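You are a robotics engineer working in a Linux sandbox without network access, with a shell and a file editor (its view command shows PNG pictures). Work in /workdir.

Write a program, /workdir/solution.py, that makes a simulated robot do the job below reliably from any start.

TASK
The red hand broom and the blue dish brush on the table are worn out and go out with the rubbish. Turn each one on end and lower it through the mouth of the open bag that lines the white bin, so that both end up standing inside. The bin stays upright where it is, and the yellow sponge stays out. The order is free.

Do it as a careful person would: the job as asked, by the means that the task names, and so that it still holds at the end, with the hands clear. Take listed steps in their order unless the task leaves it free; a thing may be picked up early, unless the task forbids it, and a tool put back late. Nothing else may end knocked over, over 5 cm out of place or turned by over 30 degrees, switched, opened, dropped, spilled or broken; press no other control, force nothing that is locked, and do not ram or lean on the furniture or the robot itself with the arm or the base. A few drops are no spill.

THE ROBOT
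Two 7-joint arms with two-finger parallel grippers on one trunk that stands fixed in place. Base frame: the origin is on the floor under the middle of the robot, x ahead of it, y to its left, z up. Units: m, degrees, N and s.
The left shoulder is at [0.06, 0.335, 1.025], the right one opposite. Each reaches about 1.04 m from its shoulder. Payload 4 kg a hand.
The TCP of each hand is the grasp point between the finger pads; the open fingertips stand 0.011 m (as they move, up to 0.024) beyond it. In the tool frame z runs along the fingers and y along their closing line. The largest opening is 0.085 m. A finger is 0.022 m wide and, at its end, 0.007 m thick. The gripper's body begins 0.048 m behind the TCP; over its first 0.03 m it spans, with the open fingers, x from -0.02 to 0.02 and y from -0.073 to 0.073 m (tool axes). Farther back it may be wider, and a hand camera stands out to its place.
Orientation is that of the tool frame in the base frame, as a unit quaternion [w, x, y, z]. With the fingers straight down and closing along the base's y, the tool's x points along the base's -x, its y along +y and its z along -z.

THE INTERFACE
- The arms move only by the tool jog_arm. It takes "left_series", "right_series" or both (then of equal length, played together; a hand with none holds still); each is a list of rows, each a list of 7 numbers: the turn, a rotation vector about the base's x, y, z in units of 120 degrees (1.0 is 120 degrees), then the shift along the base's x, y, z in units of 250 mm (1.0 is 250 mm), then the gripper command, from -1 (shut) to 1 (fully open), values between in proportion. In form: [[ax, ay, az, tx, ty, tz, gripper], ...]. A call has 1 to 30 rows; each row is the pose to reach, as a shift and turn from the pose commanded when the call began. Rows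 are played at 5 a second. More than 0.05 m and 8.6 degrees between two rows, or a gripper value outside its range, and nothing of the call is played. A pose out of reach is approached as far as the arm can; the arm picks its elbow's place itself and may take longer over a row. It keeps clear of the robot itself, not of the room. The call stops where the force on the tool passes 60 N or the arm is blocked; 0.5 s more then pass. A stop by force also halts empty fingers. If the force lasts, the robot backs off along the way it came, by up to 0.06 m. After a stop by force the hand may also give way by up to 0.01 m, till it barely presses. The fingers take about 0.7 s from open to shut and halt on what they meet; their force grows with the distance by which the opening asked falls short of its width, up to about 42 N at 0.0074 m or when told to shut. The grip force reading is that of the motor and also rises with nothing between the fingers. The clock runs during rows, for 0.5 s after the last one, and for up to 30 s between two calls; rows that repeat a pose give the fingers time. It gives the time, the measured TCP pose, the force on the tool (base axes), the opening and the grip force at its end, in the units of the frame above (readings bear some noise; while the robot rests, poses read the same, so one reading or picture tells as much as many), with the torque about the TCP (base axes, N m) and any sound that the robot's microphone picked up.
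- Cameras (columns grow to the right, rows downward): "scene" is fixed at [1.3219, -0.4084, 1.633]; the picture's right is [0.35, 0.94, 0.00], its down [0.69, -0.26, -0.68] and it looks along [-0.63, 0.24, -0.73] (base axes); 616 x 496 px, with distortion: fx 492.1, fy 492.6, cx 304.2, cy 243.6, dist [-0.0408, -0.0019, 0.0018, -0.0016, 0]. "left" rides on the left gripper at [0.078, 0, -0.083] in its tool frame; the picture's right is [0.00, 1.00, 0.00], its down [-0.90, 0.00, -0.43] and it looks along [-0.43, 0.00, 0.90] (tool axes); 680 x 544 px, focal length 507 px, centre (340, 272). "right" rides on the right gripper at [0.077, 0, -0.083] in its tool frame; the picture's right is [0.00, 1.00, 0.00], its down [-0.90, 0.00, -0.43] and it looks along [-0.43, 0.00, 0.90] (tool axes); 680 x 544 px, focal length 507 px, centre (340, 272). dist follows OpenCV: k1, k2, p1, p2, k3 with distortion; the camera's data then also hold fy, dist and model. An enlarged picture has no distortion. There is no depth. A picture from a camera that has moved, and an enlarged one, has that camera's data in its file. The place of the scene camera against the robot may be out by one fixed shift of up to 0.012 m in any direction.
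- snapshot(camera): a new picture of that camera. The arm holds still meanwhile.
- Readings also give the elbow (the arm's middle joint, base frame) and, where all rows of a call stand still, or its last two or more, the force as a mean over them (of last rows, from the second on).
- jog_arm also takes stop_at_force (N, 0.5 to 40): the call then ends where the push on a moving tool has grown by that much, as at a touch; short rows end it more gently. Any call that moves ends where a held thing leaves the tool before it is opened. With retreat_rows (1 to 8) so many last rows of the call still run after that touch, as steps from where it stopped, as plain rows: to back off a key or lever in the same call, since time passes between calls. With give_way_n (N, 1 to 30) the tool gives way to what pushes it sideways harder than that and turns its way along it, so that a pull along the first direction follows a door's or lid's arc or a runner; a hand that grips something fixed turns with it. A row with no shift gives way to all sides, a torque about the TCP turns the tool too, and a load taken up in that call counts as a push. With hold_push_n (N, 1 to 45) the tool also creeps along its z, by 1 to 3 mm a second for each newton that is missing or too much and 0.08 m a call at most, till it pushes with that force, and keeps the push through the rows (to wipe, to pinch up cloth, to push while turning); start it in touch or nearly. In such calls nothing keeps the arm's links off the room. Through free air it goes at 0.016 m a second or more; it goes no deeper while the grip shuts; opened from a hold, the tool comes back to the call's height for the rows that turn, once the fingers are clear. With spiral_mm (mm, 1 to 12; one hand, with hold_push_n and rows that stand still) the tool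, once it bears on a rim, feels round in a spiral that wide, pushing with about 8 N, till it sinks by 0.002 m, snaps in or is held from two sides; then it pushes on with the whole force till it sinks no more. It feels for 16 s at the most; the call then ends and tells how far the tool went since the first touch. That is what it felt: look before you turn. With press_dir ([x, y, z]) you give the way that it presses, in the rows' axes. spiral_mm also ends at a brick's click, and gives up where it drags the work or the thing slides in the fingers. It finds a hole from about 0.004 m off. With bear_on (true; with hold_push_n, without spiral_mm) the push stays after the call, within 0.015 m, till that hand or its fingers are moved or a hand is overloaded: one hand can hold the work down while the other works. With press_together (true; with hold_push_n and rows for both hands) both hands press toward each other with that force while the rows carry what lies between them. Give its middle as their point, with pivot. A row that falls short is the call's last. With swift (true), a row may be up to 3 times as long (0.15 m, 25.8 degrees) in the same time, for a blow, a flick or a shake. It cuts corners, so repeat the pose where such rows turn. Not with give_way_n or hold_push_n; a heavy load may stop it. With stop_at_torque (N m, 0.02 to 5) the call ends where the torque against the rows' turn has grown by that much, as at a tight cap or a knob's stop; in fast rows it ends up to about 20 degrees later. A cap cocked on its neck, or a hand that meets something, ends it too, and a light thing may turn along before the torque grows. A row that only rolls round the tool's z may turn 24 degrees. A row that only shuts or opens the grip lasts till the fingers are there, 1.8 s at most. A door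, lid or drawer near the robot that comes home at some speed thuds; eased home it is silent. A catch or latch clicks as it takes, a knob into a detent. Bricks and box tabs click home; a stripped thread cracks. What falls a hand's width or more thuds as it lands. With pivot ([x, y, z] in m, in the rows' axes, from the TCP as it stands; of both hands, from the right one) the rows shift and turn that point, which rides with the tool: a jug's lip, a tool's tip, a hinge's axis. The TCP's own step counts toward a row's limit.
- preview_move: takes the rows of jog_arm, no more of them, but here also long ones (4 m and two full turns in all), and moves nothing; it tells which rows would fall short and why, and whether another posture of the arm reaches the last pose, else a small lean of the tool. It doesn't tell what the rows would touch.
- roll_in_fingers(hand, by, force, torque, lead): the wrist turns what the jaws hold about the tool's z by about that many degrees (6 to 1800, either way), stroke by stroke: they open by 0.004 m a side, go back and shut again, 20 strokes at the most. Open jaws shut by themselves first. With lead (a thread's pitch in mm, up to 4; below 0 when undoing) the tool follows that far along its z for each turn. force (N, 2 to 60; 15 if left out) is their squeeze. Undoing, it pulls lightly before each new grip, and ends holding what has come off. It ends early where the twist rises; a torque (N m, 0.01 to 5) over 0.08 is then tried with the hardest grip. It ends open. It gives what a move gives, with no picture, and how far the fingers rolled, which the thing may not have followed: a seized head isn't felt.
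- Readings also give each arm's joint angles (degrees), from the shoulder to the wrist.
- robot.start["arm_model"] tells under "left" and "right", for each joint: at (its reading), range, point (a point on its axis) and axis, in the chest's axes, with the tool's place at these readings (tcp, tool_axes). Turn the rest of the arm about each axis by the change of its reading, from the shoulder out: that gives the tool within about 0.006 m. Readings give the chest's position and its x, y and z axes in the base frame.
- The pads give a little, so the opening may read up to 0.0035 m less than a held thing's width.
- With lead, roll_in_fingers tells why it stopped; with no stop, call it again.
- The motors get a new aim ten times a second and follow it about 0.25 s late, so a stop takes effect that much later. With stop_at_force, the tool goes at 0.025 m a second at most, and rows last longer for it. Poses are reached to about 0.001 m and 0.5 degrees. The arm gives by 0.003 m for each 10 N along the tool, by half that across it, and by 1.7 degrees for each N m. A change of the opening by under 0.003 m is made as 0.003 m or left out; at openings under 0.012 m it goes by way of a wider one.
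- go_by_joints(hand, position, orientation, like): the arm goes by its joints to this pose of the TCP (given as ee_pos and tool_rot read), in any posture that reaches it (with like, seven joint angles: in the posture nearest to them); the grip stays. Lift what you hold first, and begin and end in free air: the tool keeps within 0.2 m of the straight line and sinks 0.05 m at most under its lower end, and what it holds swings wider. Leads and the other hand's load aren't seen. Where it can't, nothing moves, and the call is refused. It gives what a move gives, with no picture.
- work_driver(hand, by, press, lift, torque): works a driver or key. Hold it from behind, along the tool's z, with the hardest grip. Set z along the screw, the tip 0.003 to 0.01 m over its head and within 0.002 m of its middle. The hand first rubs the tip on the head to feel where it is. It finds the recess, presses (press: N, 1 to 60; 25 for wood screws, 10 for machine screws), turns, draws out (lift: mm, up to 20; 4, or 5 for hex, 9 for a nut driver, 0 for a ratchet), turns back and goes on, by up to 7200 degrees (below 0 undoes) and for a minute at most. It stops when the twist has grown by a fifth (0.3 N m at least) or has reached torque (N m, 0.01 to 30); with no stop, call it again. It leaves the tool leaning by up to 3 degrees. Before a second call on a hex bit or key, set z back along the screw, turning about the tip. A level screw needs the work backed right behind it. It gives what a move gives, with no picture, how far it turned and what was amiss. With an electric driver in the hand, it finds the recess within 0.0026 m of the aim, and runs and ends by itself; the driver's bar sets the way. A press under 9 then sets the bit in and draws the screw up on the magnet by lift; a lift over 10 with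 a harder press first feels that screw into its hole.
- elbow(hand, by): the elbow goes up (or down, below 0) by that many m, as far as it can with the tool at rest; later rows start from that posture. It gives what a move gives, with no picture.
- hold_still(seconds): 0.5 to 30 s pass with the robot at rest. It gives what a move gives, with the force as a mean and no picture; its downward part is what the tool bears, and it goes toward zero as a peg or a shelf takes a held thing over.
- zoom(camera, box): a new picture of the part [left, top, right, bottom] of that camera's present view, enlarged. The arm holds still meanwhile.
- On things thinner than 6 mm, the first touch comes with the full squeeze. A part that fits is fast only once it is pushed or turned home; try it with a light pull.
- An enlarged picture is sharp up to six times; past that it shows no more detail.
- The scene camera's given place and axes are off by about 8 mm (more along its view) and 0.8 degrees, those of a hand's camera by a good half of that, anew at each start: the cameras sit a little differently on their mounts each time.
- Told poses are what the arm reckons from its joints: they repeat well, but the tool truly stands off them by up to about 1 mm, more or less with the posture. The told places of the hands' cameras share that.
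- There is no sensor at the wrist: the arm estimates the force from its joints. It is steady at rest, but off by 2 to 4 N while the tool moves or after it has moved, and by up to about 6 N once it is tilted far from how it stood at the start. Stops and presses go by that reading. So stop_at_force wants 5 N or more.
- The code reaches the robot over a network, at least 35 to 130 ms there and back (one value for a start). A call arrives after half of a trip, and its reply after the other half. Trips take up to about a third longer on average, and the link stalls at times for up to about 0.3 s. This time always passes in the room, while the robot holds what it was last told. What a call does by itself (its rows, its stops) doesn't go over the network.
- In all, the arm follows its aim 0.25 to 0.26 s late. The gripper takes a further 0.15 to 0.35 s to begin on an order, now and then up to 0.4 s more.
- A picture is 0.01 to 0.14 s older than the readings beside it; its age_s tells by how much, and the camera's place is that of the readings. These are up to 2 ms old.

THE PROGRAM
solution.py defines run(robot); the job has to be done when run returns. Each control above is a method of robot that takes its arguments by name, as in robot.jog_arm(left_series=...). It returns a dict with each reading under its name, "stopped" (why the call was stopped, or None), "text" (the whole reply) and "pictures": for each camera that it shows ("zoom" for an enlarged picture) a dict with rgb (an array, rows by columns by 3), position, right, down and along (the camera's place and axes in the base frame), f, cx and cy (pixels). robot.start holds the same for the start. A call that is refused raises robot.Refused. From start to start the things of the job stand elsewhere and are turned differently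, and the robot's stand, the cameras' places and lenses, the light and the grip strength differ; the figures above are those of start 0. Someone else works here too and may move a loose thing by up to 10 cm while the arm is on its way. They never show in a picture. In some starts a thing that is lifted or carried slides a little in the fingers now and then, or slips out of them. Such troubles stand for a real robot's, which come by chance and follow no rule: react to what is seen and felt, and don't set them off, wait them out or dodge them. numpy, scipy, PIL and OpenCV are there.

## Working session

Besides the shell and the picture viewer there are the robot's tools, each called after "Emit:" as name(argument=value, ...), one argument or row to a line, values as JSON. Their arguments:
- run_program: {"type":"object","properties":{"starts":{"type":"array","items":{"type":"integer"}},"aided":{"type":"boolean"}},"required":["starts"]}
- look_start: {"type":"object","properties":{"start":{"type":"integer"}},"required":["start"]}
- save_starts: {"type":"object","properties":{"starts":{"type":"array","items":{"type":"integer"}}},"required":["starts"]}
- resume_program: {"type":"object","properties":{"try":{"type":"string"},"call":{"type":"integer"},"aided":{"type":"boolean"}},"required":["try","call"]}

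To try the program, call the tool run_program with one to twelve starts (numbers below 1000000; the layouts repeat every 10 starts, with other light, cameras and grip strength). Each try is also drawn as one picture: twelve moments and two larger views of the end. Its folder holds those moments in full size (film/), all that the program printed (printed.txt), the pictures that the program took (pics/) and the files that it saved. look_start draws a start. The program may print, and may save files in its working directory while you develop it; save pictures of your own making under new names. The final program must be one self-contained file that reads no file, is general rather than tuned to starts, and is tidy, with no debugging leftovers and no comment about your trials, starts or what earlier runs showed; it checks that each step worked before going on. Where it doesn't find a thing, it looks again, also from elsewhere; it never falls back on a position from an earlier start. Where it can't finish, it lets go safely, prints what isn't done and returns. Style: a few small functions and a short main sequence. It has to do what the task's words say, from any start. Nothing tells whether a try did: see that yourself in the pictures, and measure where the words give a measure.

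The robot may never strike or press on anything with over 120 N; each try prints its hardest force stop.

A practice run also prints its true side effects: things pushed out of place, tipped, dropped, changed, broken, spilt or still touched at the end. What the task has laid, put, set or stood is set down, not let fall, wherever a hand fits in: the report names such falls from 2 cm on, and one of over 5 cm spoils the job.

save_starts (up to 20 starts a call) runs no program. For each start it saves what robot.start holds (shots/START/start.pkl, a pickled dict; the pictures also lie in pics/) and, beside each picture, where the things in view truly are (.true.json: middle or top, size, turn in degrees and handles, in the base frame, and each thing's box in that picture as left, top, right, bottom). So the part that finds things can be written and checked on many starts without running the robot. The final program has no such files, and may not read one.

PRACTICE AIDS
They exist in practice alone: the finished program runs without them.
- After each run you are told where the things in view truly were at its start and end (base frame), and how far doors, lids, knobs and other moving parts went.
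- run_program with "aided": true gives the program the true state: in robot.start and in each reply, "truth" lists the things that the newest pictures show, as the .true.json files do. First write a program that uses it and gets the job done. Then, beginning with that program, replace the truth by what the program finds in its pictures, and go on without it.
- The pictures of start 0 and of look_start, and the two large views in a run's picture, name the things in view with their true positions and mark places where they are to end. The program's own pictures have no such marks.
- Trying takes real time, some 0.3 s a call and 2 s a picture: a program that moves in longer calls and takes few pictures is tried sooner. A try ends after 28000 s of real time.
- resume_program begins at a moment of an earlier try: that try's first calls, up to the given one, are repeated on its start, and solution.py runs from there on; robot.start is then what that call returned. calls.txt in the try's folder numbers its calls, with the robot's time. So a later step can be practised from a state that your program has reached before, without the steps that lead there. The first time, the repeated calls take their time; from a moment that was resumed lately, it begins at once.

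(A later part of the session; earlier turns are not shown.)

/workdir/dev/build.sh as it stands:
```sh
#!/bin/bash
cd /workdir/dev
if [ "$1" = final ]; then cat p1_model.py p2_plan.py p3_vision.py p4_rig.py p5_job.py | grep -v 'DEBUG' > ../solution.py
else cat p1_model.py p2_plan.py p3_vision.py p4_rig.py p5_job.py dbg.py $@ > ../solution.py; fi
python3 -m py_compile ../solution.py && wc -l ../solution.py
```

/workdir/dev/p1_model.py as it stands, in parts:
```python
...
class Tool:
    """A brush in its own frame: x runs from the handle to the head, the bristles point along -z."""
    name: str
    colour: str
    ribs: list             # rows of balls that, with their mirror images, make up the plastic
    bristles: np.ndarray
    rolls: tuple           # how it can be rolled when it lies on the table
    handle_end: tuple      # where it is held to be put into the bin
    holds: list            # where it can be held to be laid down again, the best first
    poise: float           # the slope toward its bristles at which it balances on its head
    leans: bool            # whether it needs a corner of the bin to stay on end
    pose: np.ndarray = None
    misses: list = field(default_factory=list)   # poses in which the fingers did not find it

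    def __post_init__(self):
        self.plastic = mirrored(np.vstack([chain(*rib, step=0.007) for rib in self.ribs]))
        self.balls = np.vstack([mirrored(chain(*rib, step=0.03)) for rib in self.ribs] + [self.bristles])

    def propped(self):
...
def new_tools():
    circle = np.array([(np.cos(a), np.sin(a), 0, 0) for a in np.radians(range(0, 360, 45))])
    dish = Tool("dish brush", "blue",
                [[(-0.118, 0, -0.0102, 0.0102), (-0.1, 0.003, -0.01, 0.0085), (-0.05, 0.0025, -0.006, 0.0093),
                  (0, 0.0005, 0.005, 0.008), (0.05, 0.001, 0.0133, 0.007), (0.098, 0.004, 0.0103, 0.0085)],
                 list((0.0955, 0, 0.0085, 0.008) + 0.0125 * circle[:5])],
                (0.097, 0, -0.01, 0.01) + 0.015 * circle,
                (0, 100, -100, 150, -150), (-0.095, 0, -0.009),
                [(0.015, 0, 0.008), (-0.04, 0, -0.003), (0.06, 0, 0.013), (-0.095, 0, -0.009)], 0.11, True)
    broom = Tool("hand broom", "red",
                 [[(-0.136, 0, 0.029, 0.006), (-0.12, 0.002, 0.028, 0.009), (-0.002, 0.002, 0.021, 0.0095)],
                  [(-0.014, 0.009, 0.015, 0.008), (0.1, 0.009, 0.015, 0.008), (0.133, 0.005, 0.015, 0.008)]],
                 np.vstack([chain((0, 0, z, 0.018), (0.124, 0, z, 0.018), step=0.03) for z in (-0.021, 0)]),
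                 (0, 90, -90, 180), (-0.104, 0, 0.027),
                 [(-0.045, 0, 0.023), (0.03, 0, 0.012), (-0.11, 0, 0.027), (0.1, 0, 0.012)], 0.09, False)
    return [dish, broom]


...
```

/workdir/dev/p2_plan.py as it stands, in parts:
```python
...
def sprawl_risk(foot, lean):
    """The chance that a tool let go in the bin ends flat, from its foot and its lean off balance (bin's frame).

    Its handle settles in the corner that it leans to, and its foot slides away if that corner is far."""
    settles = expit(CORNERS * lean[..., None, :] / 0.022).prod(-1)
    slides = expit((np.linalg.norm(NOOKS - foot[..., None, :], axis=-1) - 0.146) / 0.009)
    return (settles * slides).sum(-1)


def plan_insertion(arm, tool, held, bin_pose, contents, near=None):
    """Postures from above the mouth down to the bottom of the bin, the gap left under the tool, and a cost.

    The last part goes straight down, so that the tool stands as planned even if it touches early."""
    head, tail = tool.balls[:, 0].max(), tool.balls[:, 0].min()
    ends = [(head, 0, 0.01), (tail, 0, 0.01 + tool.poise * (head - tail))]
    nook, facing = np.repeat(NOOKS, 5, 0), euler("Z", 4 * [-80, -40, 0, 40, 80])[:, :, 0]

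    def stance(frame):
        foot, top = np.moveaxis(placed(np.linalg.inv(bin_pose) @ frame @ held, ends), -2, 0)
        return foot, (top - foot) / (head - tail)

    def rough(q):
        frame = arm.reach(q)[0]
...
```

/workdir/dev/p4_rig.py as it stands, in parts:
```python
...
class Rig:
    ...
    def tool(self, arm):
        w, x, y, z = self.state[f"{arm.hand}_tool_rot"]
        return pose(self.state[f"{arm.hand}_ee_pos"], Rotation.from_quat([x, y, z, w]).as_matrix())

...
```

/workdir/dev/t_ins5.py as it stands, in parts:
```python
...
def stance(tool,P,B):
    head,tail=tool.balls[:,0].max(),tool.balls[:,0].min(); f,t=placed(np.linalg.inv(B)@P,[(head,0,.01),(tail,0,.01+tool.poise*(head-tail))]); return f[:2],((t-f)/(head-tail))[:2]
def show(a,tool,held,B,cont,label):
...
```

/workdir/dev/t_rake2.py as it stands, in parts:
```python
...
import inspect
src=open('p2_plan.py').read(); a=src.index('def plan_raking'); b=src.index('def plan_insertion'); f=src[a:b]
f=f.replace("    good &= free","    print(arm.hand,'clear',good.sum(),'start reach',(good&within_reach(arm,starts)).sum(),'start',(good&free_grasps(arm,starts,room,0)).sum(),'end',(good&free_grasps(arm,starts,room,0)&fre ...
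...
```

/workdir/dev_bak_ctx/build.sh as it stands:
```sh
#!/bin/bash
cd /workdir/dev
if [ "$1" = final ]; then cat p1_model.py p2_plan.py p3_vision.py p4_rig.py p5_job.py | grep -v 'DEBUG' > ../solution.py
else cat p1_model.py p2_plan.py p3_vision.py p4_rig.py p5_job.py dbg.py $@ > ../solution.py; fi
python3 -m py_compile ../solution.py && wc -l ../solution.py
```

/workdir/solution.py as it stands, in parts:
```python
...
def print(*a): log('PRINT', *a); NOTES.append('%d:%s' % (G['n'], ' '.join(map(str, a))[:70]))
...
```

```bash
cd /workdir; cut -c1-260 runs/059_start67/log.txt | grep -n -i "insertion\|release\|inbin\|PRINT\|table dish\|hand alpha" | head -60
```

```text
2:[ 15  29.5] 1 table dish brush [ 0.806 -0.303  0.77 ] yaw  -87 tilt   0 lean 90 cost 6 cov 1.00 marg 9.4 | err [ 5 -3  0] true yaw -87 tilt 0
4:[ 15  29.5] insertion left drop 0.005 cost 0.053 gaps 0.011 0.025 cont 0.945 q [ 21  73  52  12 -84  69  51] corner [0.11  0.075] foot [ 0.831 -0.017] z 0.976 tilt 79
5:[ 15  29.5] insertion right drop 0.001 cost 0.032 gaps 0.012 0.022 cont 0.945 q [ 17  72  -3  12 -28  64  48] corner [ 0.11  -0.075] foot [0.829 0.019] z 0.972 tilt 78
8:[ 21  44.3] 3 table dish brush [ 0.801 -0.299  0.77 ] yaw  -86 tilt   1 lean 90 cost 5 cov 1.00 marg 16.8 | err [0 1 0] true yaw -87 tilt 0
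9:[ 27  51.7] 4 hand alpha -90 tcp [15. -1. 12.] -> alpha -90 tcp [17. -1. 13.] w [(0.0184, 36.4)] [ 0.802 -0.297  0.77 ] yaw  -86 tilt   1 lean 90 cost 6 cov 1.00 marg 8.5 | err [-1  3  0] true yaw -88 tilt 4
10:[ 31  53.7] 5 hand alpha -90 tcp [15. -1. 12.] -> alpha -90 tcp [17. -1. 12.] w [(0.0184, 35.6)] [ 0.801 -0.296  0.829] yaw  -87 tilt   1 lean 90 cost 6 cov 1.00 marg 8.8 | err [-1  3  0] true yaw -88 tilt 4
11:[ 36  63.6] 6 hand alpha -90 tcp [17. -1. 12.] -> alpha -89 tcp [19. -1. 13.] w [(0.0184, 35.2)] [ 0.74  -0.301  0.893] yaw  -30 tilt   2 lean 88 cost 20 cov 0.89 marg 9.0 | err [-4  1  1] true yaw -32 tilt 4
13:[ 43  71.8] 7 table dish brush [ 0.751 -0.287  0.771] yaw  -31 tilt   0 lean 90 cost 6 cov 1.00 marg 11.4 | err [0 2 1] true yaw -32 tilt 4
14:[ 43  71.8] insertion left drop 0.005 cost 0.053 gaps 0.011 0.025 cont 0.945 q [ 20  73  49  12 -81  69  51] corner [0.11  0.075] foot [ 0.831 -0.017] z 0.976 tilt 79
15:[ 43  71.8] insertion right drop 0.001 cost 0.032 gaps 0.012 0.022 cont 0.945 q [ 17  72  -2  12 -29  64  48] corner [ 0.11  -0.075] foot [0.829 0.019] z 0.972 tilt 78
17:[ 49  80.8] 8 table dish brush [ 0.75  -0.285  0.77 ] yaw  -31 tilt   0 lean 90 cost 3 cov 1.00 marg 16.5 | err [-1  4  0] true yaw -32 tilt 4
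18:[ 55  87.1] 9 hand alpha -57 tcp [-97.  -0.   6.] -> alpha -57 tcp [-97.  -0.   6.] w [(0.0248, 35.7)] [ 0.749 -0.287  0.771] yaw  -32 tilt   0 lean 90 cost 5 cov 1.00 marg 10.9 | err [-2  1  1] true yaw -32 tilt 4
19:[ 59  89.1] 10 hand alpha -57 tcp [-97.  -0.   6.] -> alpha -56 tcp [-96.  -0.   5.] w [(0.0248, 36.2)] [ 0.748 -0.286  0.829] yaw  -32 tilt   1 lean 89 cost 8 cov 1.00 marg 10.7 | err [-3  2  0] true yaw -32 tilt 4
20:[ 59  89.1] insertion right drop 0.001 cost 0.034 gaps 0.012 0.025 cont 0.945 q [ 17  72   2  12 -32  64  49] corner [ 0.11  -0.075] foot [0.829 0.017] z 0.971 tilt 78
22:[ 60  99.9] PRINT the right arm stopped: stopped in row 14 (right hand): the held thing left the tool; the commanded pose is now the measured one
24:[ 67 109.3] 11 table dish brush [ 0.881 -0.316  0.77 ] yaw  -84 tilt   0 lean 90 cost 6 cov 1.00 marg 7.9 | err [ 3 -3  0] true yaw -85 tilt 4
26:[ 67 109.3] insertion left drop 0.005 cost 0.054 gaps 0.011 0.025 cont 0.945 q [ 21  73  63  12 -95  71  51] corner [0.11  0.075] foot [ 0.83  -0.017] z 0.976 tilt 79
27:[ 67 109.3] insertion right drop 0.001 cost 0.032 gaps 0.012 0.021 cont 0.945 q [ 17  72  -3  12 -29  63  48] corner [ 0.11  -0.075] foot [0.829 0.019] z 0.972 tilt 78
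30:[ 73 122.7] 13 table dish brush [ 0.877 -0.313  0.771] yaw  -84 tilt   0 lean 90 cost 5 cov 1.00 marg 16.0 | err [-1  0  1] true yaw -85 tilt 4
31:[ 79 129.4] 14 hand alpha -90 tcp [15. -1. 17.] -> alpha -91 tcp [17. -2. 18.] w [(0.0184, 35.7)] [ 0.877 -0.31   0.77 ] yaw  -85 tilt   0 lean 90 cost 7 cov 1.00 marg 9.6 | err [-4  3  0] true yaw -87 tilt 6
32:[ 83 131.4] 15 hand alpha -90 tcp [15. -1. 17.] -> alpha -91 tcp [18. -2. 18.] w [(0.0184, 35.8)] [ 0.879 -0.31   0.83 ] yaw  -86 tilt   1 lean 90 cost 7 cov 1.00 marg 8.9 | err [-3  3  0] true yaw -87 tilt 6
33:[ 88 141.8] 16 hand alpha -91 tcp [18. -2. 18.] -> alpha -90 tcp [19. -2. 18.] w [(0.0184, 35.7)] [ 0.667 -0.339  0.89 ] yaw  -62 tilt   2 lean 89 cost 17 cov 1.00 marg 6.7 | err [-4  4  0] true yaw -64 tilt 6
35:[ 95 150.0] 17 table dish brush [ 0.693 -0.328  0.771] yaw  -64 tilt   1 lean 90 cost 3 cov 1.00 marg 15.3 | err [0 1 1] true yaw -64 tilt 0
36:[ 95 150.0] insertion left drop 0.005 cost 0.054 gaps 0.011 0.025 cont 0.945 q [ 20  72  46  12 -78  69  51] corner [ 0.11  -0.075] foot [ 0.83  -0.017] z 0.976 tilt 78
37:[ 95 150.0] insertion right drop 0.001 cost 0.032 gaps 0.012 0.021 cont 0.945 q [ 17  72  -3  12 -29  64  48] corner [ 0.11  -0.075] foot [0.829 0.019] z 0.972 tilt 78
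39:[101 159.0] 18 table dish brush [ 0.693 -0.326  0.77 ] yaw  -64 tilt   1 lean 90 cost 2 cov 1.00 marg 19.4 | err [0 3 0] true yaw -64 tilt 0
40:[107 165.5] 19 hand alpha -57 tcp [-97.   0.   6.] -> alpha -57 tcp [-97.  -0.   6.] w [(0.0248, 35.4)] [ 0.693 -0.326  0.771] yaw  -64 tilt   0 lean 90 cost 5 cov 1.00 marg 10.1 | err [-1  3  1] true yaw -65 tilt 1
42:[108 167.4] PRINT the dish brush is not in the hand
44:[114 176.4] 20 table dish brush [ 0.695 -0.329  0.77 ] yaw  -64 tilt   0 lean 90 cost 3 cov 1.00 marg 8.5 | err [ 3 -2  0] true yaw -64 tilt 0
46:[114 176.4] insertion left drop 0.005 cost 0.054 gaps 0.011 0.025 cont 0.945 q [ 20  72  39  12 -72  68  51] corner [0.11  0.075] foot [ 0.831 -0.017] z 0.976 tilt 79
47:[114 176.4] insertion right drop 0.001 cost 0.032 gaps 0.012 0.022 cont 0.945 q [ 17  72  -4  12 -28  63  48] corner [ 0.11  -0.075] foot [0.829 0.019] z 0.972 tilt 78
49:[120 189.7] 22 table dish brush [ 0.691 -0.324  0.77 ] yaw  -64 tilt   1 lean 90 cost 2 cov 1.00 marg 19.4 | err [-1  3  0] true yaw -64 tilt 0
50:[126 196.4] 23 hand alpha -57 tcp [-97.   0.   6.] -> alpha -57 tcp [-97.  -0.   7.] w [(0.0248, 35.8)] [ 0.691 -0.324  0.77 ] yaw  -64 tilt   1 lean 90 cost 6 cov 1.00 marg 8.8 | err [-1  2  0] true yaw -64 tilt 0
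51:[130 198.1] 24 hand alpha -57 tcp [-97.   0.   6.] -> alpha -56 tcp [-96.  -0.   7.] w [(0.0248, 35.6)] [ 0.691 -0.323  0.827] yaw  -64 tilt   1 lean 89 cost 8 cov 1.00 marg 9.0 | err [-1  3 -1] true yaw -64 tilt 1
52:[130 198.1] insertion right drop 0.001 cost 0.032 gaps 0.012 0.023 cont 0.945 q [ 18  71   9  12 -39  65  48] corner [ 0.11  -0.075] foot [0.83  0.018] z 0.971 tilt 78
54:[131 206.1] PRINT the right arm stopped: stopped in row 5 (right hand): the held thing left the tool; the commanded pose is now the measured one
56:[137 215.6] 25 table dish brush [ 0.742 -0.401  0.77 ] yaw  -76 tilt   0 lean 90 cost 3 cov 1.00 marg 10.9 | err [ 4 -2  0] true yaw -76 tilt 0
58:[137 215.6] insertion left drop 0.005 cost 0.053 gaps 0.011 0.025 cont 0.945 q [ 21  73  60  12 -92  70  51] corner [0.11  0.075] foot [ 0.831 -0.017] z 0.976 tilt 79
59:[137 215.6] insertion right drop 0.001 cost 0.032 gaps 0.012 0.022 cont 0.945 q [ 17  72   5  12 -37  64  49] corner [ 0.11  -0.075] foot [0.829 0.019] z 0.972 tilt 78
62:[143 229.7] 27 table dish brush [ 0.739 -0.398  0.771] yaw  -76 tilt   1 lean 90 cost 3 cov 1.00 marg 19.4 | err [1 1 1] true yaw -76 tilt 0
63:[149 237.0] 28 hand alpha -90 tcp [15.  0. 11.] -> alpha -90 tcp [17. -0. 10.] w [(0.018, 35.4)] [ 0.738 -0.396  0.772] yaw  -75 tilt   1 lean 90 cost 2 cov 1.00 marg 14.2 | err [-1  2  2] true yaw -76 tilt 3
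64:[153 239.0] 29 hand alpha -90 tcp [15.  0. 11.] -> alpha -90 tcp [17.  0.  9.] w [(0.018, 35.6)] [ 0.737 -0.396  0.833] yaw  -75 tilt   1 lean 90 cost 3 cov 1.00 marg 13.4 | err [-2  3  3] true yaw -76 tilt 3
65:[158 248.3] 30 hand alpha -90 tcp [17.  0.  9.] -> alpha -89 tcp [19.  0.  8.] w [(0.018, 36.2)] [ 0.688 -0.406  0.898] yaw  -60 tilt   1 lean 89 cost 6 cov 1.00 marg 12.9 | err [-3  4  4] true yaw -60 tilt 4
67:[165 256.3] 31 table dish brush [ 0.692 -0.41   0.771] yaw  -60 tilt   0 lean 90 cost 4 cov 1.00 marg 19.7 | err [1 1 1] true yaw -60 tilt 4
68:[165 256.3] insertion left drop 0.005 cost 0.053 gaps 0.011 0.025 cont 0.945 q [ 21  73  59  12 -92  70  51] corner [0.11  0.075] foot [ 0.831 -0.017] z 0.976 tilt 79
69:[165 256.3] insertion right drop 0.001 cost 0.032 gaps 0.012 0.022 cont 0.945 q [ 16  72  -8  12 -24  63  48] corner [ 0.11  -0.075] foot [0.829 0.019] z 0.972 tilt 78
71:[171 266.0] 32 table dish brush [ 0.692 -0.408  0.77 ] yaw  -60 tilt   1 lean 90 cost 3 cov 1.00 marg 20.4 | err [1 3 0] true yaw -60 tilt 4
72:[177 273.2] 33 hand alpha -57 tcp [-97.  -0.   6.] -> alpha -58 tcp [-97.  -0.   8.] w [(0.0248, 36.1)] [ 0.691 -0.408  0.771] yaw  -60 tilt   1 lean 90 cost 5 cov 1.00 marg 9.3 | err [-1  3  1] true yaw -61 tilt 4
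73:[181 275.0] 34 hand alpha -57 tcp [-97.  -0.   6.] -> alpha -57 tcp [-96.  -0.   7.] w [(0.0248, 35.5)] [ 0.692 -0.408  0.83 ] yaw  -60 tilt   1 lean 89 cost 9 cov 1.00 marg 10.1 | err [0 3 1] true yaw -61 tilt 4
74:[181 275.0] insertion right drop 0.001 cost 0.031 gaps 0.012 0.020 cont 0.945 q [ 16  72  -9  12 -23  63  49] corner [ 0.11  -0.075] foot [0.83  0.019] z 0.972 tilt 77
76:[182 285.5] PRINT the right arm stopped: stopped in row 16 (right hand): the held thing left the tool; the commanded pose is now the measured one
78:[189 294.4] 35 table dish brush [ 0.917 -0.289  0.767] yaw -115 tilt 100 lean 86 cost 9 cov 1.00 marg 3.0 | err [ 2 -3  0] true yaw -115 tilt 96
81:[196 309.2] 37 table dish brush [ 0.917 -0.29   0.767] yaw -115 tilt 100 lean 86 cost 20 cov 1.00 marg 7.0 | err [ 2 -4  0] true yaw -115 tilt 96
83:[196 309.2] insertion left drop 0.004 cost 0.036 gaps 0.011 0.021 cont 0.945 q [ 17  72  16  12 -49  66  50] corner [-0.11  -0.075] foot [ 0.853 -0.018] z 0.974 tilt 92
84:[196 309.2] insertion right drop 0.001 cost 0.022 gaps 0.013 0.021 cont 0.945 q [ 15  72  -9  12 -24  64  49] corner [0.11  0.075] foot [0.818 0.048] z 0.971 tilt 91
87:[201 334.9] PRINT !! MOVED sponge [0.975, -0.3, 0.766] [0.977, -0.301, 0.766] 89.0 0
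89:[204 334.9] 39 table dish brush [ 0.916 -0.285  0.767] yaw -116 tilt 100 lean 86 cost 15 cov 1.00 marg 9.2 | err [1 1 0] true yaw -115 tilt 96
90:[210 341.7] 40 hand alpha -135 tcp [63. 14. 11.] -> alpha -132 tcp [64. 14. 11.] w [(0.0116, 35.4)] [ 0.915 -0.283  0.77 ] yaw -114 tilt 103 lean 89 cost 7 cov 0.81 marg 5.8 | err [0 2 3] true yaw -112 tilt 96
91:[214 344.4] 41 hand alpha -135 tcp [63. 14. 11.] -> alpha -130 tcp [64. 13. 11.] w [(0.0116, 35.8)] [ 0.915 -0.282  0.831] yaw -114 tilt 102 lean 89 cost 8 cov 0.81 marg 5.2 | err [0 3 5] true yaw -112 tilt 96
92:[219 356.1] 42 hand alpha -130 tcp [64. 13. 11.] -> alpha -132 tcp [63. 15. 11.] w [(0.0116, 35.7)] [0.649 0.025 0.875] yaw  -88 tilt 102 lean 89 cost 10 cov 1.00 marg 9.9 | err [0 1 2] true yaw -86 tilt 96
```

```bash
cd /workdir; cut -c1-330 runs/059_start67/log.txt | grep -n "" | sed -n '93,125p'; echo; cut -c1-330 runs/056_start68/log.txt | grep -B14 -A5 "release at" | head -50
```

```text
93:[221 360.4] stopped: jog_arm stopped in row 1 (right hand): the force on the tool changed by as much as was asked; the  [([0.6467, 0.0079, 0.7822], [2.4, -1.2, 1.1])]
94:[226 363.9] 43 table dish brush [0.665 0.072 0.767] yaw  -87 tilt 101 lean 86 cost 19 cov 1.00 marg 8.2 | err [6 2 0] true yaw -86 tilt 96
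95:[226 363.9] insertion left drop 0.003 cost 0.036 gaps 0.011 0.022 cont 0.945 q [ 19  72  37  12 -69  69  51] corner [-0.11  -0.075] foot [ 0.852 -0.019] z 0.973 tilt 93
96:[226 363.9] insertion right drop 0.001 cost 0.022 gaps 0.013 0.023 cont 0.945 q [ 15  72 -10  12 -23  64  49] corner [0.11  0.075] foot [0.819 0.047] z 0.971 tilt 92
97:[235 384.1] bin 3 [ 0.82  -0.002 90.501] clarity 10 err [-5. -3.] 0.5
98:[235 384.1] 44 table dish brush [0.663 0.069 0.767] yaw  -86 tilt 100 lean 86 cost 19 cov 1.00 marg 9.8 | err [ 4 -1  0] true yaw -86 tilt 96
99:[241 390.7] 45 hand alpha -57 tcp [-96.  14. -12.] -> alpha -57 tcp [-98.  13. -12.] w [(0.016, 35.8)] [0.671 0.067 0.769] yaw  -82 tilt 100 lean 86 cost 12 cov 1.00 marg 4.2 | err [-1 -2  1] true yaw -79 tilt 95
100:[242 392.6] stopped: jog_arm stopped in row 3 (left hand): the held thing left the tool; the commanded pose is now the  [([0.6649, 0.1665, 0.8354], [0.3, 0.4, 0.6])]
101:[242 392.6] PRINT the dish brush is not in the hand
102:[250 404.9] bin 3 [ 0.823 -0.004 87.941] clarity 17 err [-2. -5.] -2.1
103:[250 404.9] 46 table dish brush [0.676 0.066 0.767] yaw  -80 tilt 100 lean 86 cost 12 cov 1.00 marg 2.6 | err [ 8 -4  0] true yaw -80 tilt 100
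104:[250 404.9] 47 table hand broom [0.893 0.309 0.789] yaw  -93 tilt   0 lean 90 cost 4 cov 1.00 marg 15.7 | err [ 7 -1  0] true yaw -93 tilt 0
105:[257 419.0] bin 6 [ 0.822 -0.004 88.381] clarity 19 err [-3. -5.] -1.6
106:[257 419.0] 48 table dish brush [0.676 0.065 0.767] yaw  -81 tilt 100 lean 86 cost 17 cov 1.00 marg 2.0 | err [ 8 -5  0] true yaw -80 tilt 100
107:[257 419.0] 49 table hand broom [0.894 0.31  0.789] yaw  -93 tilt   0 lean 90 cost 9 cov 1.00 marg 28.3 | err [8 0 0] true yaw -93 tilt 0
108:[257 419.0] insertion left drop 0.003 cost 0.035 gaps 0.011 0.022 cont 0.945 q [ 18  72  23  12 -55  67  50] corner [-0.11  -0.075] foot [ 0.852 -0.019] z 0.973 tilt 93
109:[257 419.0] insertion right drop 0.001 cost 0.022 gaps 0.013 0.022 cont 0.945 q [ 14  73 -20  12 -13  63  48] corner [0.11  0.075] foot [0.819 0.048] z 0.971 tilt 92
110:[266 444.7] bin 3 [ 0.82  -0.002 90.508] clarity 11 err [-5. -3.] 0.5
111:[266 444.7] 50 table dish brush [0.673 0.067 0.767] yaw  -79 tilt 100 lean 86 cost 18 cov 0.91 marg 7.6 | err [ 5 -3  0] true yaw -80 tilt 100
112:[272 451.4] 51 hand alpha -57 tcp [-96.  14. -12.] -> alpha -61 tcp [-98.  14. -12.] w [(0.016, 35.3)] [0.679 0.066 0.774] yaw  -76 tilt 100 lean 82 cost 12 cov 0.94 marg 2.3 | err [-2 -5  6] true yaw -73 tilt 95
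113:[276 453.2] 52 hand alpha -57 tcp [-96.  14. -12.] -> alpha -61 tcp [-98.  15. -12.] w [(0.016, 35.6)] [0.679 0.065 0.832] yaw  -76 tilt  99 lean 82 cost 12 cov 0.98 marg 3.4 | err [-2 -6  5] true yaw -72 tilt 95
114:[276 453.2] insertion left drop 0.005 cost 0.043 gaps 0.011 0.025 cont 0.945 q [ 15  72 -17  12 -17  63  52] corner [-0.11  -0.075] foot [ 0.849 -0.015] z 0.976 tilt 93
115:[283 472.4] 53 hand alpha -61 tcp [-98.  15. -12.] -> alpha -52 tcp [-96.  13.  -9.] w [(0.016, 35.5)] [ 0.804 -0.024  1.278] yaw  -30 tilt  83 lean 15 cost 24 cov 1.00 marg 7.0 | err [ 2 -1  1] true yaw -35 tilt 84
116:[283 472.4] bin 3 [ 0.816 -0.005 88.791] clarity 18 err [-9. -6.] -1.2
117:[283 472.4] insertion left drop 0.003 cost 0.030 gaps 0.012 0.017 cont 0.945 q [ 15  72 -15  12 -15  65  54] corner [ 0.11  -0.075] foot [ 0.86  -0.016] z 0.974 tilt 89
118:[288 495.2] stopped: jog_arm stopped in row 3 (left hand): the force on the tool changed by as much as was asked; the c [([0.8485, -0.0474, 0.9794], [1.5, 0.7, 0.1])]
119:[290 495.2] release at [ 0.849 -0.047  0.979] F [1.5, 0.7, 0.1] {'dish': ([0.854, -0.031, 0.874], 116.0, 91, [[0.857, -0.05, 0.936]])}
120:[293 497.2] released {'dish': ([0.836, 0.002, 0.794], 122.0, 139, [[0.865, -0.054, 0.809]])}
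121:[303 515.8] 54 inbin dish brush [0.836 0.01  0.801] yaw  116 tilt 162 lean 74 cost 37 cov 0.72 marg 4.8 | err [0 8 7] true yaw 122 tilt 139
122:[308 522.4] bin 3 [ 0.822 -0.004 87.873] clarity 17 err [-3. -5.] -2.1
123:[308 522.4] 55 table hand broom [0.896 0.309 0.789] yaw  -93 tilt   0 lean 90 cost 4 cov 1.00 marg 12.5 | err [10 -1  0] true yaw -93 tilt 0
124:[308 522.4] insertion left drop 0.001 cost 0.043 gaps 0.010 0.013 cont 0.016 q [ 14  70  -1  12 -38  70  53] corner [-0.11   0.075] foot [ 0.808 -0.049] z 1.005 tilt 83
125:[308 522.4] insertion right drop 0.004 cost 0.083 gaps 0.011 0.015 cont -0.001 q [ 10  69 -31  12  -4  72  44] corner [0.11  0.075] foot [0.787 0.002] z 1.008 tilt 79

[367 723.4] bin 6 [0.788 0.038 4.845] clarity 21 err [ 4. -2.] 1.8
[367 723.4] 72 table dish brush [ 0.729 -0.305  0.767] yaw   60 tilt 100 lean 86 cost 29 cov 1.00 marg 4.1 | err [7 3 1] true yaw 59 tilt 100
[367 723.4] 73 table hand broom [0.731 0.387 0.789] yaw  -30 tilt   3 lean 90 cost 11 cov 1.00 marg 14.0 | err [5 2 0] true yaw -30 tilt 0
[367 723.4] insertion left drop 0.000 cost 0.017 gaps 0.017 0.021 cont 0.945 q [ 21  54  -2  51   9  32 -14] corner [ 0.11  -0.075] foot [0.82  0.007] z 0.970 tilt 90
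[367 723.4] insertion right drop 0.000 cost 0.018 gaps 0.017 0.017 cont 0.945 q [ 35  71  24  12   5  64 -40] corner [-0.11  -0.075] foot [0.823 0.012] z 0.969 tilt 91
[376 755.3] bin 3 [0.786 0.039 4.304] clarity 12 err [ 2. -1.] 1.3
[376 755.3] 74 table dish brush [ 0.719 -0.301  0.767] yaw   61 tilt  99 lean 86 cost 42 cov 1.00 marg 6.3 | err [-3  7  1] true yaw 59 tilt 100
[382 762.6] 75 hand alpha -57 tcp [-96. -14. -12.] -> alpha -52 tcp [-96. -14.  -9.] w [(0.016, 40.0)] [ 0.723 -0.305  0.762] yaw   58 tilt  90 lean 89 cost 23 cov 0.99 marg 3.1 | err [ 0  3 -4] true yaw 56 tilt 99
[386 764.4] 76 hand alpha -57 tcp [-96. -14. -12.] -> alpha -56 tcp [-97. -14.  -9.] w [(0.016, 39.4)] [ 0.726 -0.304  0.824] yaw   56 tilt  89 lean 88 cost 22 cov 1.00 marg 3.2 | err [2 4 0] true yaw 55 tilt 98
[386 764.4] insertion right drop 0.000 cost 0.016 gaps 0.018 0.017 cont 0.945 q [ 36  71  27  12   2  64 -34] corner [ 0.11  -0.075] foot [0.827 0.012] z 0.971 tilt 89
[394 788.7] 77 hand alpha -56 tcp [-97. -14.  -9.] -> alpha -49 tcp [-97. -13.  -9.] w [(0.016, 39.5)] [0.778 0.046 1.275] yaw   -5 tilt  87 lean 15 cost 27 cov 1.00 marg 8.5 | err [ 2 -2 -1] true yaw 2 tilt 87
[394 788.7] bin 3 [0.787 0.04  2.83 ] clarity 22 err [ 3. -0.] -0.2
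[394 788.7] insertion right drop 0.000 cost 0.012 gaps 0.019 0.020 cont 0.945 q [ 33  70  21  12  -1  63 -23] corner [ 0.11  -0.075] foot [0.842 0.017] z 0.972 tilt 89
[399 812.4] stopped: jog_arm stopped in row 3 (right hand): the force on the tool changed by as much as was asked; the  [([0.8633, 0.0402, 0.9706], [3.3, 1.0, 0.8])]
[401 812.4] release at [0.863 0.04  0.971] F [3.3, 1.0, 0.8] {'dish': ([0.859, 0.032, 0.876], 177.0, 93, [[0.87, 0.037, 0.94]])}
[404 814.1] released {'dish': ([0.873, 0.034, 0.87], 170.0, 106, [[0.886, 0.033, 0.934]])}
[414 832.7] 78 inbin dish brush [0.882 0.032 0.869] yaw -138 tilt  91 lean  8 cost 7 cov 0.66 marg 1.9 | err [ 9 -2 -1] true yaw 170 tilt 106
[419 839.2] bin 3 [0.787 0.038 4.986] clarity 16 err [ 3. -2.] 2.0
[419 839.2] 79 table hand broom [0.73  0.387 0.789] yaw  -30 tilt   0 lean 90 cost 5 cov 1.00 marg 5.7 | err [4 2 0] true yaw -30 tilt 0
[419 839.2] insertion left drop 0.001 cost 0.016 gaps 0.017 0.014 cont 0.027 q [ 37  69  29  14  16  79 -68] corner [0.11  0.075] foot [0.813 0.061] z 1.005 tilt 84
[419 839.2] insertion right drop 0.001 cost 0.015 gaps 0.015 0.014 cont 0.027 q [ 18  53 -17  50   5  31  12] corner [0.11  0.075] foot [0.812 0.06 ] z 1.006 tilt 84
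[426 854.1] bin 3 [0.791 0.037 4.539] clarity 9 err [ 7. -3.] 1.5
[426 854.1] 80 table hand broom [0.726 0.386 0.789] yaw  -30 tilt   0 lean 90 cost 7 cov 1.00 marg 25.8 | err [0 1 0] true yaw -30 tilt 0
[432 860.6] 81 hand alpha -54 tcp [-106.   -0.   20.] -> alpha -50 tcp [-106.   -0.   22.] w [(0.022, 40.3)] [0.725 0.388 0.78 ] yaw  -30 tilt   4 lean 86 cost 8 cov 1.00 marg 11.3 | err [-2  2 -9] true yaw -30 tilt 0
[436 862.3] 82 hand alpha -54 tcp [-106.   -0.   20.] -> alpha -50 tcp [-104.   -0.   20.] w [(0.022, 39.5)] [0.724 0.388 0.841] yaw  -30 tilt   4 lean 86 cost 12 cov 1.00 marg 9.9 | err [-3  3 -7] true yaw -30 tilt 1
[436 862.3] insertion left drop 0.000 cost 0.010 gaps 0.019 0.014 cont 0.028 q [ 36  69  29  12  13  82 -66] corner [0.11  0.075] foot [0.81 0.06] z 1.004 tilt 84
[443 880.4] 83 hand alpha -50 tcp [-104.   -0.   20.] -> alpha -52 tcp [-106.   -0.   23.] w [(0.022, 39.9)] [0.743 0.07  1.287] yaw  -43 tilt  95 lean 13 cost 19 cov 1.00 marg 4.8 | err [4 0 1] true yaw -49 tilt 94
[443 880.4] bin 3 [0.785 0.032 3.197] clarity 21 err [ 1. -8.] 0.2
[443 880.4] insertion left drop 0.000 cost 0.013 gaps 0.017 0.014 cont 0.027 q [ 37  70  30  12  14  81 -66] corner [0.11  0.075] foot [0.813 0.061] z 1.006 tilt 84
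[448 902.1] stopped: jog_arm stopped in row 3 (left hand): the force on the tool changed by as much as was asked; the c [([0.8224, 0.0691, 1.0064], [-0.2, 0.8, 0.1])]
[450 902.1] release at [0.822 0.069 1.006] F [-0.2, 0.8, 0.1] {'hand': ([0.826, 0.073, 0.894], -147.0, 82, [[0.817, 0.065, 0.981]]), 'dish': ([0.873, 0.034, 0.87], 170.0, 106, [[0.886, 0.033, 0.934]])}
[453 903.8] released {'hand': ([0.826, 0.075, 0.894], -144.0, 82, [[0.817, 0.067, 0.981]]), 'dish': ([0.873, 0.034, 0.87], 170.0, 106, [[0.886, 0.033, 0.934]])}
[463 921.4] 84 inbin dish brush [0.847 0.026 0.872] yaw -166 tilt  69 lean 21 cost 36 cov 0.94 marg 1.3 | err [-26  -8   2] true yaw 170 tilt 106 !!ERR
[463 921.4] 85 inbin hand broom [0.81  0.059 0.899] yaw   28 tilt  85 lean  5 cost 5 cov 0.50 marg 0.5 | err [-16 -16   5] true yaw -144 tilt 82 !!ERR
[465 929.0] END {'hand brush': ([0.826, 0.075, 0.894], 82, [[0.817, 0.067, 0.981]]), 'dish brush': ([0.873, 0.034, 0.87], 106, [[0.886, 0.033, 0.934]])} cpu 347
```

```bash
cd /workdir/dev; export OMP_NUM_THREADS=1 OPENBLAS_NUM_THREADS=1; mkdir -p bak059; cp p?_*.py dbg.py bak059/; cat t_tool.py | head -30; cat base.py | head -30
python3 - <<'E'
import re
s=open('t_ins5.py').read()
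s=s.replace("-.146)","-.118)").replace("[(head,0,.01),(tail,0,.01+tool.poise*(head-tail))]","[(head,0,-.018),(tail,0,-.018+tool.poise*(head-tail))]")
open('t_ins5.py','w').write(s)
E
time python3 t_ins5.py "[(l,h,0,r) for l,h in ((7,0),(7,1),(8,1),(0,1),(2,0),(5,0)) for r in (0,100,-100,150)]"
```

```text
from data import *
import time,sys
DEBUG={}
for f in ('p1_model','p2_plan','p3_vision'): exec(open(f+'.py').read())
E=[]
def desc(P): return np.r_[P[:3,3],np.degrees(np.arctan2(P[1,0],P[0,0])),np.degrees(np.arccos(P[2,2]))]
if __name__=='__main__':
  for s in sorted(LOOK):
    st,v=look(s); V=[View(p,e) for p,e in zip(v,(.005,.005,.011))]; line='%2d'%s
    for tool,(x,y,yaw),z in zip(new_tools(),LAY[s%10][:0:-1],(.77,.789)):
        t=time.time(); P=find_on_table(tool,V)
        if P is None: line+=' NONE'; continue
        d=desc(P); e=np.r_[1000*(d[:3]-[x,y,z]),(d[3]-yaw+180)%360-180,d[4]]; E.append(e)
        sc=DEBUG['score']; other=[c for c,F in zip(sc,DEBUG['frames']) if apart(F,P)[1]>30]
        line+=' | %s cost %4.1f cov %.2f margin %4.1f t%.1f'%(np.array2string(e,formatter={'float':lambda a:'%5.1f'%a}),DEBUG['cost'][DEBUG['best']],DEBUG['cover'],min(other)-sc.min(),time.time()-t)
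    print(line)
  E=np.array(E); print(E.mean(0),E.std(0),np.abs(E).max(0))
import numpy as np, cv2, pickle
from scipy.spatial.transform import Rotation as Rot, Slerp
np.set_printoptions(precision=4, suppress=True, linewidth=160)
def unit(v): v=np.asarray(v,float); return v/np.linalg.norm(v)
def q2R(q): return Rot.from_quat([q[1],q[2],q[3],q[0]]).as_matrix()
def R2q(R): x,y,z,w=Rot.from_matrix(R).as_quat(); return [float(w),float(x),float(y),float(z)]
def frame(z,x):
    z=unit(z); x=unit(np.asarray(x,float)-np.dot(x,z)*z); return np.column_stack([x,np.cross(z,x),z])
class Bot:
    def __init__(s,robot): s.r=robot; s.st=dict(robot.start); s.grip={'left':1.,'right':1.}; s.pics=[]
    def upd(s,rep):
        s.st.update({k:v for k,v in rep.items()}); return rep
    def pose(s,h): return np.array(s.st[h+'_ee_pos']),q2R(s.st[h+'_tool_rot'])
    def rows(s,h,way,step=0.04,ang=8.0):
        p0,R0=s.pose(h); out=[]; p,R=p0,R0
        for p1,R1 in way:
            p1=np.array(p1,float); rv=Rot.from_matrix(R1@R.T).as_rotvec()
            n=max(1,int(np.ceil(max(np.linalg.norm(p1-p)/step,np.degrees(np.linalg.norm(rv))/ang))))
            for i in range(1,n+1): out.append((p+(p1-p)*i/n,Rot.from_rotvec(rv*i/n).as_matrix()@R))
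            p,R=p1,R1
        return out
    def enc(s,h,poses):
        p0,R0=s.pose(h)
        return [[*map(float,np.degrees(Rot.from_matrix(R@R0.T).as_rotvec())/120),*map(float,(p-p0)/0.25),float(s.grip[h])] for p,R in poses]
    def move(s,h,way,step=0.04,ang=8.0,**kw):
        poses=s.rows(h,way,step,ang)
        for i in range(0,len(poses),18):
            rep=s.upd(s.r.jog_arm(**{h+'_series':s.enc(h,poses[i:i+18])},**kw))
            if rep['stopped']: print('stopped',rep['stopped']); break
        p,R=s.pose(h); print(h,'at',p,'err',np.linalg.norm(p-way[-1][0]).round(4),np.degrees(Rot.from_matrix(R@way[-1][1].T).magnitude()).round(1),s.st[h+'_joint angles'],'F',s.st[h+'_wrist_force'],'T',s.st[h+'_torque'],'w',s.st[h+'_grip_width'])
L7 sw  0 r   0 left  drop  3 cost 0.045 gaps 11 25 foot  -41  -25 lean  -4.5  -3.0 fwd  12 side   0 risk [17 10 60] early 12 step  3 t 0.7
L7 sw  0 r 100 left  drop  3 cost 0.031 gaps 11 22 foot  -29   -8 lean  -8.3 -12.0 fwd  -2 side  12 risk [62 19  7] early 33 step  3 t 0.6
L7 sw  0 r-100 left  drop  3 cost 0.032 gaps 11 22 foot  -27  -16 lean -12.9  -4.6 fwd   1 side -12 risk [56 16 14] early 27 step  4 t 0.7
L7 sw  0 r 150 left  drop  2 cost 0.031 gaps 12 26 foot  -20    2 lean -12.7 -14.5 fwd -13 side   5 risk [88 52 13] early 69 step  3 t 0.7
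L7 sw  0 r   0 right drop  3 cost 0.045 gaps 11 26 foot   42  -24 lean   4.5  -2.7 fwd  11 side   0 risk [17 11 61] early 12 step  3 t 0.6
L7 sw  0 r 100 right drop  3 cost 0.033 gaps 11 22 foot   27  -15 lean  12.7  -4.9 fwd   1 side  13 risk [57 16 12] early 27 step  4 t 0.6
L7 sw  0 r-100 right drop  3 cost 0.031 gaps 11 23 foot   29   -7 lean   8.2 -12.3 fwd  -2 side -12 risk [64 20  7] early 34 step  3 t 0.6
L7 sw  0 r 150 right drop  2 cost 0.030 gaps 12 26 foot   15   -7 lean  16.3  -8.8 fwd -11 side   8 risk [86 47 11] early 64 step  3 t 0.7
L8 sw  0 r   0 right drop  0 cost 0.028 gaps 12 17 foot   54   16 lean   6.0   1.8 fwd  13 side  -1 risk [11  6 33] early  8 step  5 t 0.6
L8 sw  0 r 100 right drop  0 cost 0.016 gaps 17 21 foot   38    6 lean  12.1   8.4 fwd   0 side  13 risk [44 11  2] early 13 step  5 t 0.8
L8 sw  0 r-100 right drop  0 cost 0.018 gaps 18 16 foot   37    1 lean  14.6  -6.5 fwd  -1 side -14 risk [55 20  5] early 28 step  3 t 0.7
L8 sw  0 r 150 right drop  0 cost 0.018 gaps 18 24 foot   30    5 lean  17.0   8.3 fwd -11 side   8 risk [65 23  5] early 26 step  5 t 0.6
L0 sw  0 r   0 right drop  0 cost 0.029 gaps 12 17 foot   54  -16 lean   6.2  -2.1 fwd  13 side   1 risk [11  6 30] early  7 step  4 t 0.6
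L0 sw  0 r 100 right drop  0 cost 0.019 gaps 17 22 foot  -38   -6 lean -12.0  -8.7 fwd  -0 side  13 risk [45 11  2] early 13 step  4 t 0.6
L0 sw  0 r-100 right drop  0 cost 0.018 gaps 17 22 foot   38   -6 lean  12.0  -8.7 fwd  -0 side -13 risk [44 11  2] early 13 step  4 t 0.7
L0 sw  0 r 150 right drop  0 cost 0.021 gaps 18 25 foot  -30   -3 lean -16.8  -8.8 fwd -11 side   8 risk [67 24  5] early 26 step  5 t 0.6
L2 sw  0 r   0 left  drop  0 cost 0.028 gaps 12 17 foot   54  -16 lean   6.2  -2.0 fwd  13 side   1 risk [11  6 31] early  7 step  5 t 0.6
L2 sw  0 r 100 left  drop  0 cost 0.017 gaps 17 21 foot   38    7 lean  12.2   8.3 fwd   0 side  14 risk [44 11  2] early 13 step  5 t 0.6
L2 sw  0 r-100 left  drop  0 cost 0.016 gaps 17 21 foot   38   -6 lean  12.1  -8.5 fwd  -0 side -13 risk [44 11  2] early 13 step  5 t 0.6
L2 sw  0 r 150 left  drop  0 cost 0.019 gaps 18 22 foot   29    5 lean  17.1   8.0 fwd -11 side   8 risk [65 22  5] early 25 step  5 t 0.6
L5 sw  0 r   0 left  drop  0 cost 0.028 gaps 12 17 foot  -54   16 lean  -6.1   1.9 fwd  13 side   1 risk [11  6 31] early  7 step  5 t 0.6
L5 sw  0 r 100 left  drop  0 cost 0.018 gaps 17 21 foot  -38   -7 lean -12.3  -8.3 fwd   0 side  14 risk [44 11  2] early 13 step  6 t 0.6
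L5 sw  0 r-100 left  drop  0 cost 0.016 gaps 17 21 foot  -38    7 lean -12.1   8.4 fwd   0 side -13 risk [43 11  2] early 12 step  5 t 0.6
L5 sw  0 r 150 left  drop  0 cost 0.019 gaps 17 25 foot  -30    9 lean -18.2   4.2 fwd -11 side   6 risk [57 18  7] early 20 step  5 t 0.7
real	0m8.470s
user	0m15.474s
sys	0m0.205s
```

```bash
cd /workdir/dev; export OMP_NUM_THREADS=1 OPENBLAS_NUM_THREADS=1; python3 - <<'E'
s=open('p1_model.py').read()
s=s.replace("""    poise: float           # the slope toward its bristles at which it balances on its head
""","""    toe: float             # the z of the edge of its head that it stands on
    poise: float           # the slope toward its bristles at which it balances on its head
""")
s=s.replace("(-0.095, 0, -0.009)], 0.11, True)","(-0.095, 0, -0.009)], -0.018, 0.11, True)").replace("(0.1, 0, 0.012)], 0.09, False)","(0.1, 0, 0.012)], 0.01, 0.09, False)")
open('p1_model.py','w').write(s)
s=open('p2_plan.py').read()
s=s.replace("- 0.146) / 0.009)","- 0.118) / 0.009)").replace("ends = [(head, 0, 0.01), (tail, 0, 0.01 + tool.poise * (head - tail))]","ends = [(head, 0, tool.toe), (tail, 0, tool.toe + tool.poise * (head - tail))]")
open('p2_plan.py','w').write(s)
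E
time python3 t_ins5.py "[(l,h,0,r) for l,h in ((7,0),(7,1),(8,1),(0,1),(2,0),(5,0)) for r in (0,100,-100,150)]"
```

```text
L7 sw  0 r   0 left  drop  6 cost 0.057 gaps 11 27 foot  -41  -20 lean  -5.1  -4.8 fwd  13 side   1 risk [22  6 37] early 10 step  3 t 0.6
L7 sw  0 r 100 left  drop  5 cost 0.047 gaps 11 13 foot  -52  -19 lean  -6.6  -9.5 fwd  -1 side   9 risk [10  2 14] early  4 step  3 t 0.6
L7 sw  0 r-100 left  drop  4 cost 0.045 gaps 11 15 foot  -54  -14 lean  -9.3  -5.8 fwd   4 side -11 risk [13  2  4] early  4 step  3 t 0.6
L7 sw  0 r 150 left  drop 10 cost 0.062 gaps 10  8 foot  -48  -26 lean -12.1  -6.4 fwd  -6 side   7 risk [9 2 2] early  3 step  3 t 0.7
L7 sw  0 r   0 right drop  3 cost 0.055 gaps 11 30 foot   42  -20 lean   4.6  -4.2 fwd  12 side  -1 risk [21  7 49] early 10 step  3 t 0.7
L7 sw  0 r 100 right drop  5 cost 0.046 gaps 11 15 foot   54  -14 lean   9.2  -5.9 fwd   4 side  11 risk [13  2  4] early  4 step  3 t 0.7
L7 sw  0 r-100 right drop  5 cost 0.047 gaps 11 13 foot   52  -19 lean   6.7  -9.4 fwd  -1 side  -9 risk [10  2 14] early  4 step  3 t 0.6
L7 sw  0 r 150 right drop  7 cost 0.051 gaps 11 14 foot   50  -22 lean  13.0  -5.3 fwd  -7 side   5 risk [10  2  4] early  3 step  3 t 0.6
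L8 sw  0 r   0 right drop  0 cost 0.037 gaps 12 18 foot   55   12 lean   5.6   3.5 fwd  13 side   1 risk [12  4 33] early  5 step  6 t 0.7
L8 sw  0 r 100 right drop  1 cost 0.032 gaps 12 15 foot   51   18 lean   9.7   7.2 fwd   1 side  11 risk [10  2  2] early  3 step  5 t 0.7
L8 sw  0 r-100 right drop  1 cost 0.037 gaps 12 13 foot   55   12 lean  10.8   4.5 fwd   3 side -11 risk [13  2  4] early  4 step  5 t 0.6
L8 sw  0 r 150 right drop  2 cost 0.038 gaps 12 13 foot   47   19 lean  13.6   7.0 fwd  -7 side   7 risk [13  2  1] early  4 step  5 t 0.7
L0 sw  0 r   0 right drop  0 cost 0.037 gaps 12 19 foot   54  -13 lean   5.9  -4.1 fwd  13 side  -1 risk [13  4 26] early  5 step  4 t 0.7
L0 sw  0 r 100 right drop  1 cost 0.036 gaps 12 15 foot  -51  -18 lean -10.9  -5.8 fwd   2 side  11 risk [10  2  2] early  3 step  5 t 0.7
L0 sw  0 r-100 right drop  1 cost 0.033 gaps 12 15 foot   51  -18 lean   9.6  -7.2 fwd   1 side -11 risk [10  2  2] early  3 step  4 t 0.7
L0 sw  0 r 150 right drop  2 cost 0.039 gaps 12 14 foot  -47  -19 lean -13.6  -7.1 fwd  -7 side   7 risk [13  2  1] early  4 step  4 t 0.7
L2 sw  0 r   0 left  drop  0 cost 0.036 gaps 12 19 foot   54  -13 lean   5.9  -4.2 fwd  13 side  -1 risk [13  4 27] early  5 step  5 t 0.7
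L2 sw  0 r 100 left  drop  1 cost 0.033 gaps 12 15 foot   51   18 lean   9.7   7.1 fwd   1 side  11 risk [11  2  2] early  3 step  6 t 0.7
L2 sw  0 r-100 left  drop  1 cost 0.032 gaps 12 15 foot   51  -18 lean   9.7  -7.1 fwd   1 side -11 risk [10  2  2] early  3 step  5 t 0.7
L2 sw  0 r 150 left  drop  2 cost 0.038 gaps 12 13 foot   47   19 lean  13.7   7.0 fwd  -7 side   7 risk [13  2  1] early  4 step  6 t 0.7
L5 sw  0 r   0 left  drop  0 cost 0.036 gaps 12 19 foot  -53   14 lean  -6.0   4.3 fwd  14 side  -1 risk [13  4 26] early  5 step  5 t 0.7
L5 sw  0 r 100 left  drop  1 cost 0.033 gaps 12 15 foot  -51  -18 lean  -9.7  -7.1 fwd   1 side  11 risk [11  2  2] early  3 step  6 t 0.7
L5 sw  0 r-100 left  drop  1 cost 0.032 gaps 12 15 foot  -51   18 lean  -9.7   7.2 fwd   1 side -11 risk [10  2  2] early  3 step  5 t 0.7
L5 sw  0 r 150 left  drop  2 cost 0.038 gaps 12 13 foot  -47  -19 lean -13.6  -7.0 fwd  -7 side   7 risk [13  2  1] early  4 step  6 t 0.7
real	0m8.753s
user	0m16.382s
sys	0m0.188s
```

```bash
cd /workdir; dev/build.sh final; grep -n "DEBUG\|environ\|pickle\|open(" solution.py; awk 'length>135' solution.py | wc -l; python3 - <<'E'
import ast,re
src=open('/workdir/solution.py').read(); t=ast.parse(src)
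names=set()
for n in ast.walk(t):
    if isinstance(n,(ast.FunctionDef,ast.ClassDef)): names.add(n.name)
    if isinstance(n,ast.alias): names.add((n.asname or n.name))
for n in t.body:
    if isinstance(n,ast.Assign):
        for x in ast.walk(n.targets[0]):
            if isinstance(x,ast.Name): names.add(x.id)
print([n for n in names if len(re.findall(r'\b'+n+r'\b',src))<2])
E
cp solution.py dev/final_060.py
```

```text
1192 ../solution.py
1
['run', '__post_init__']
```

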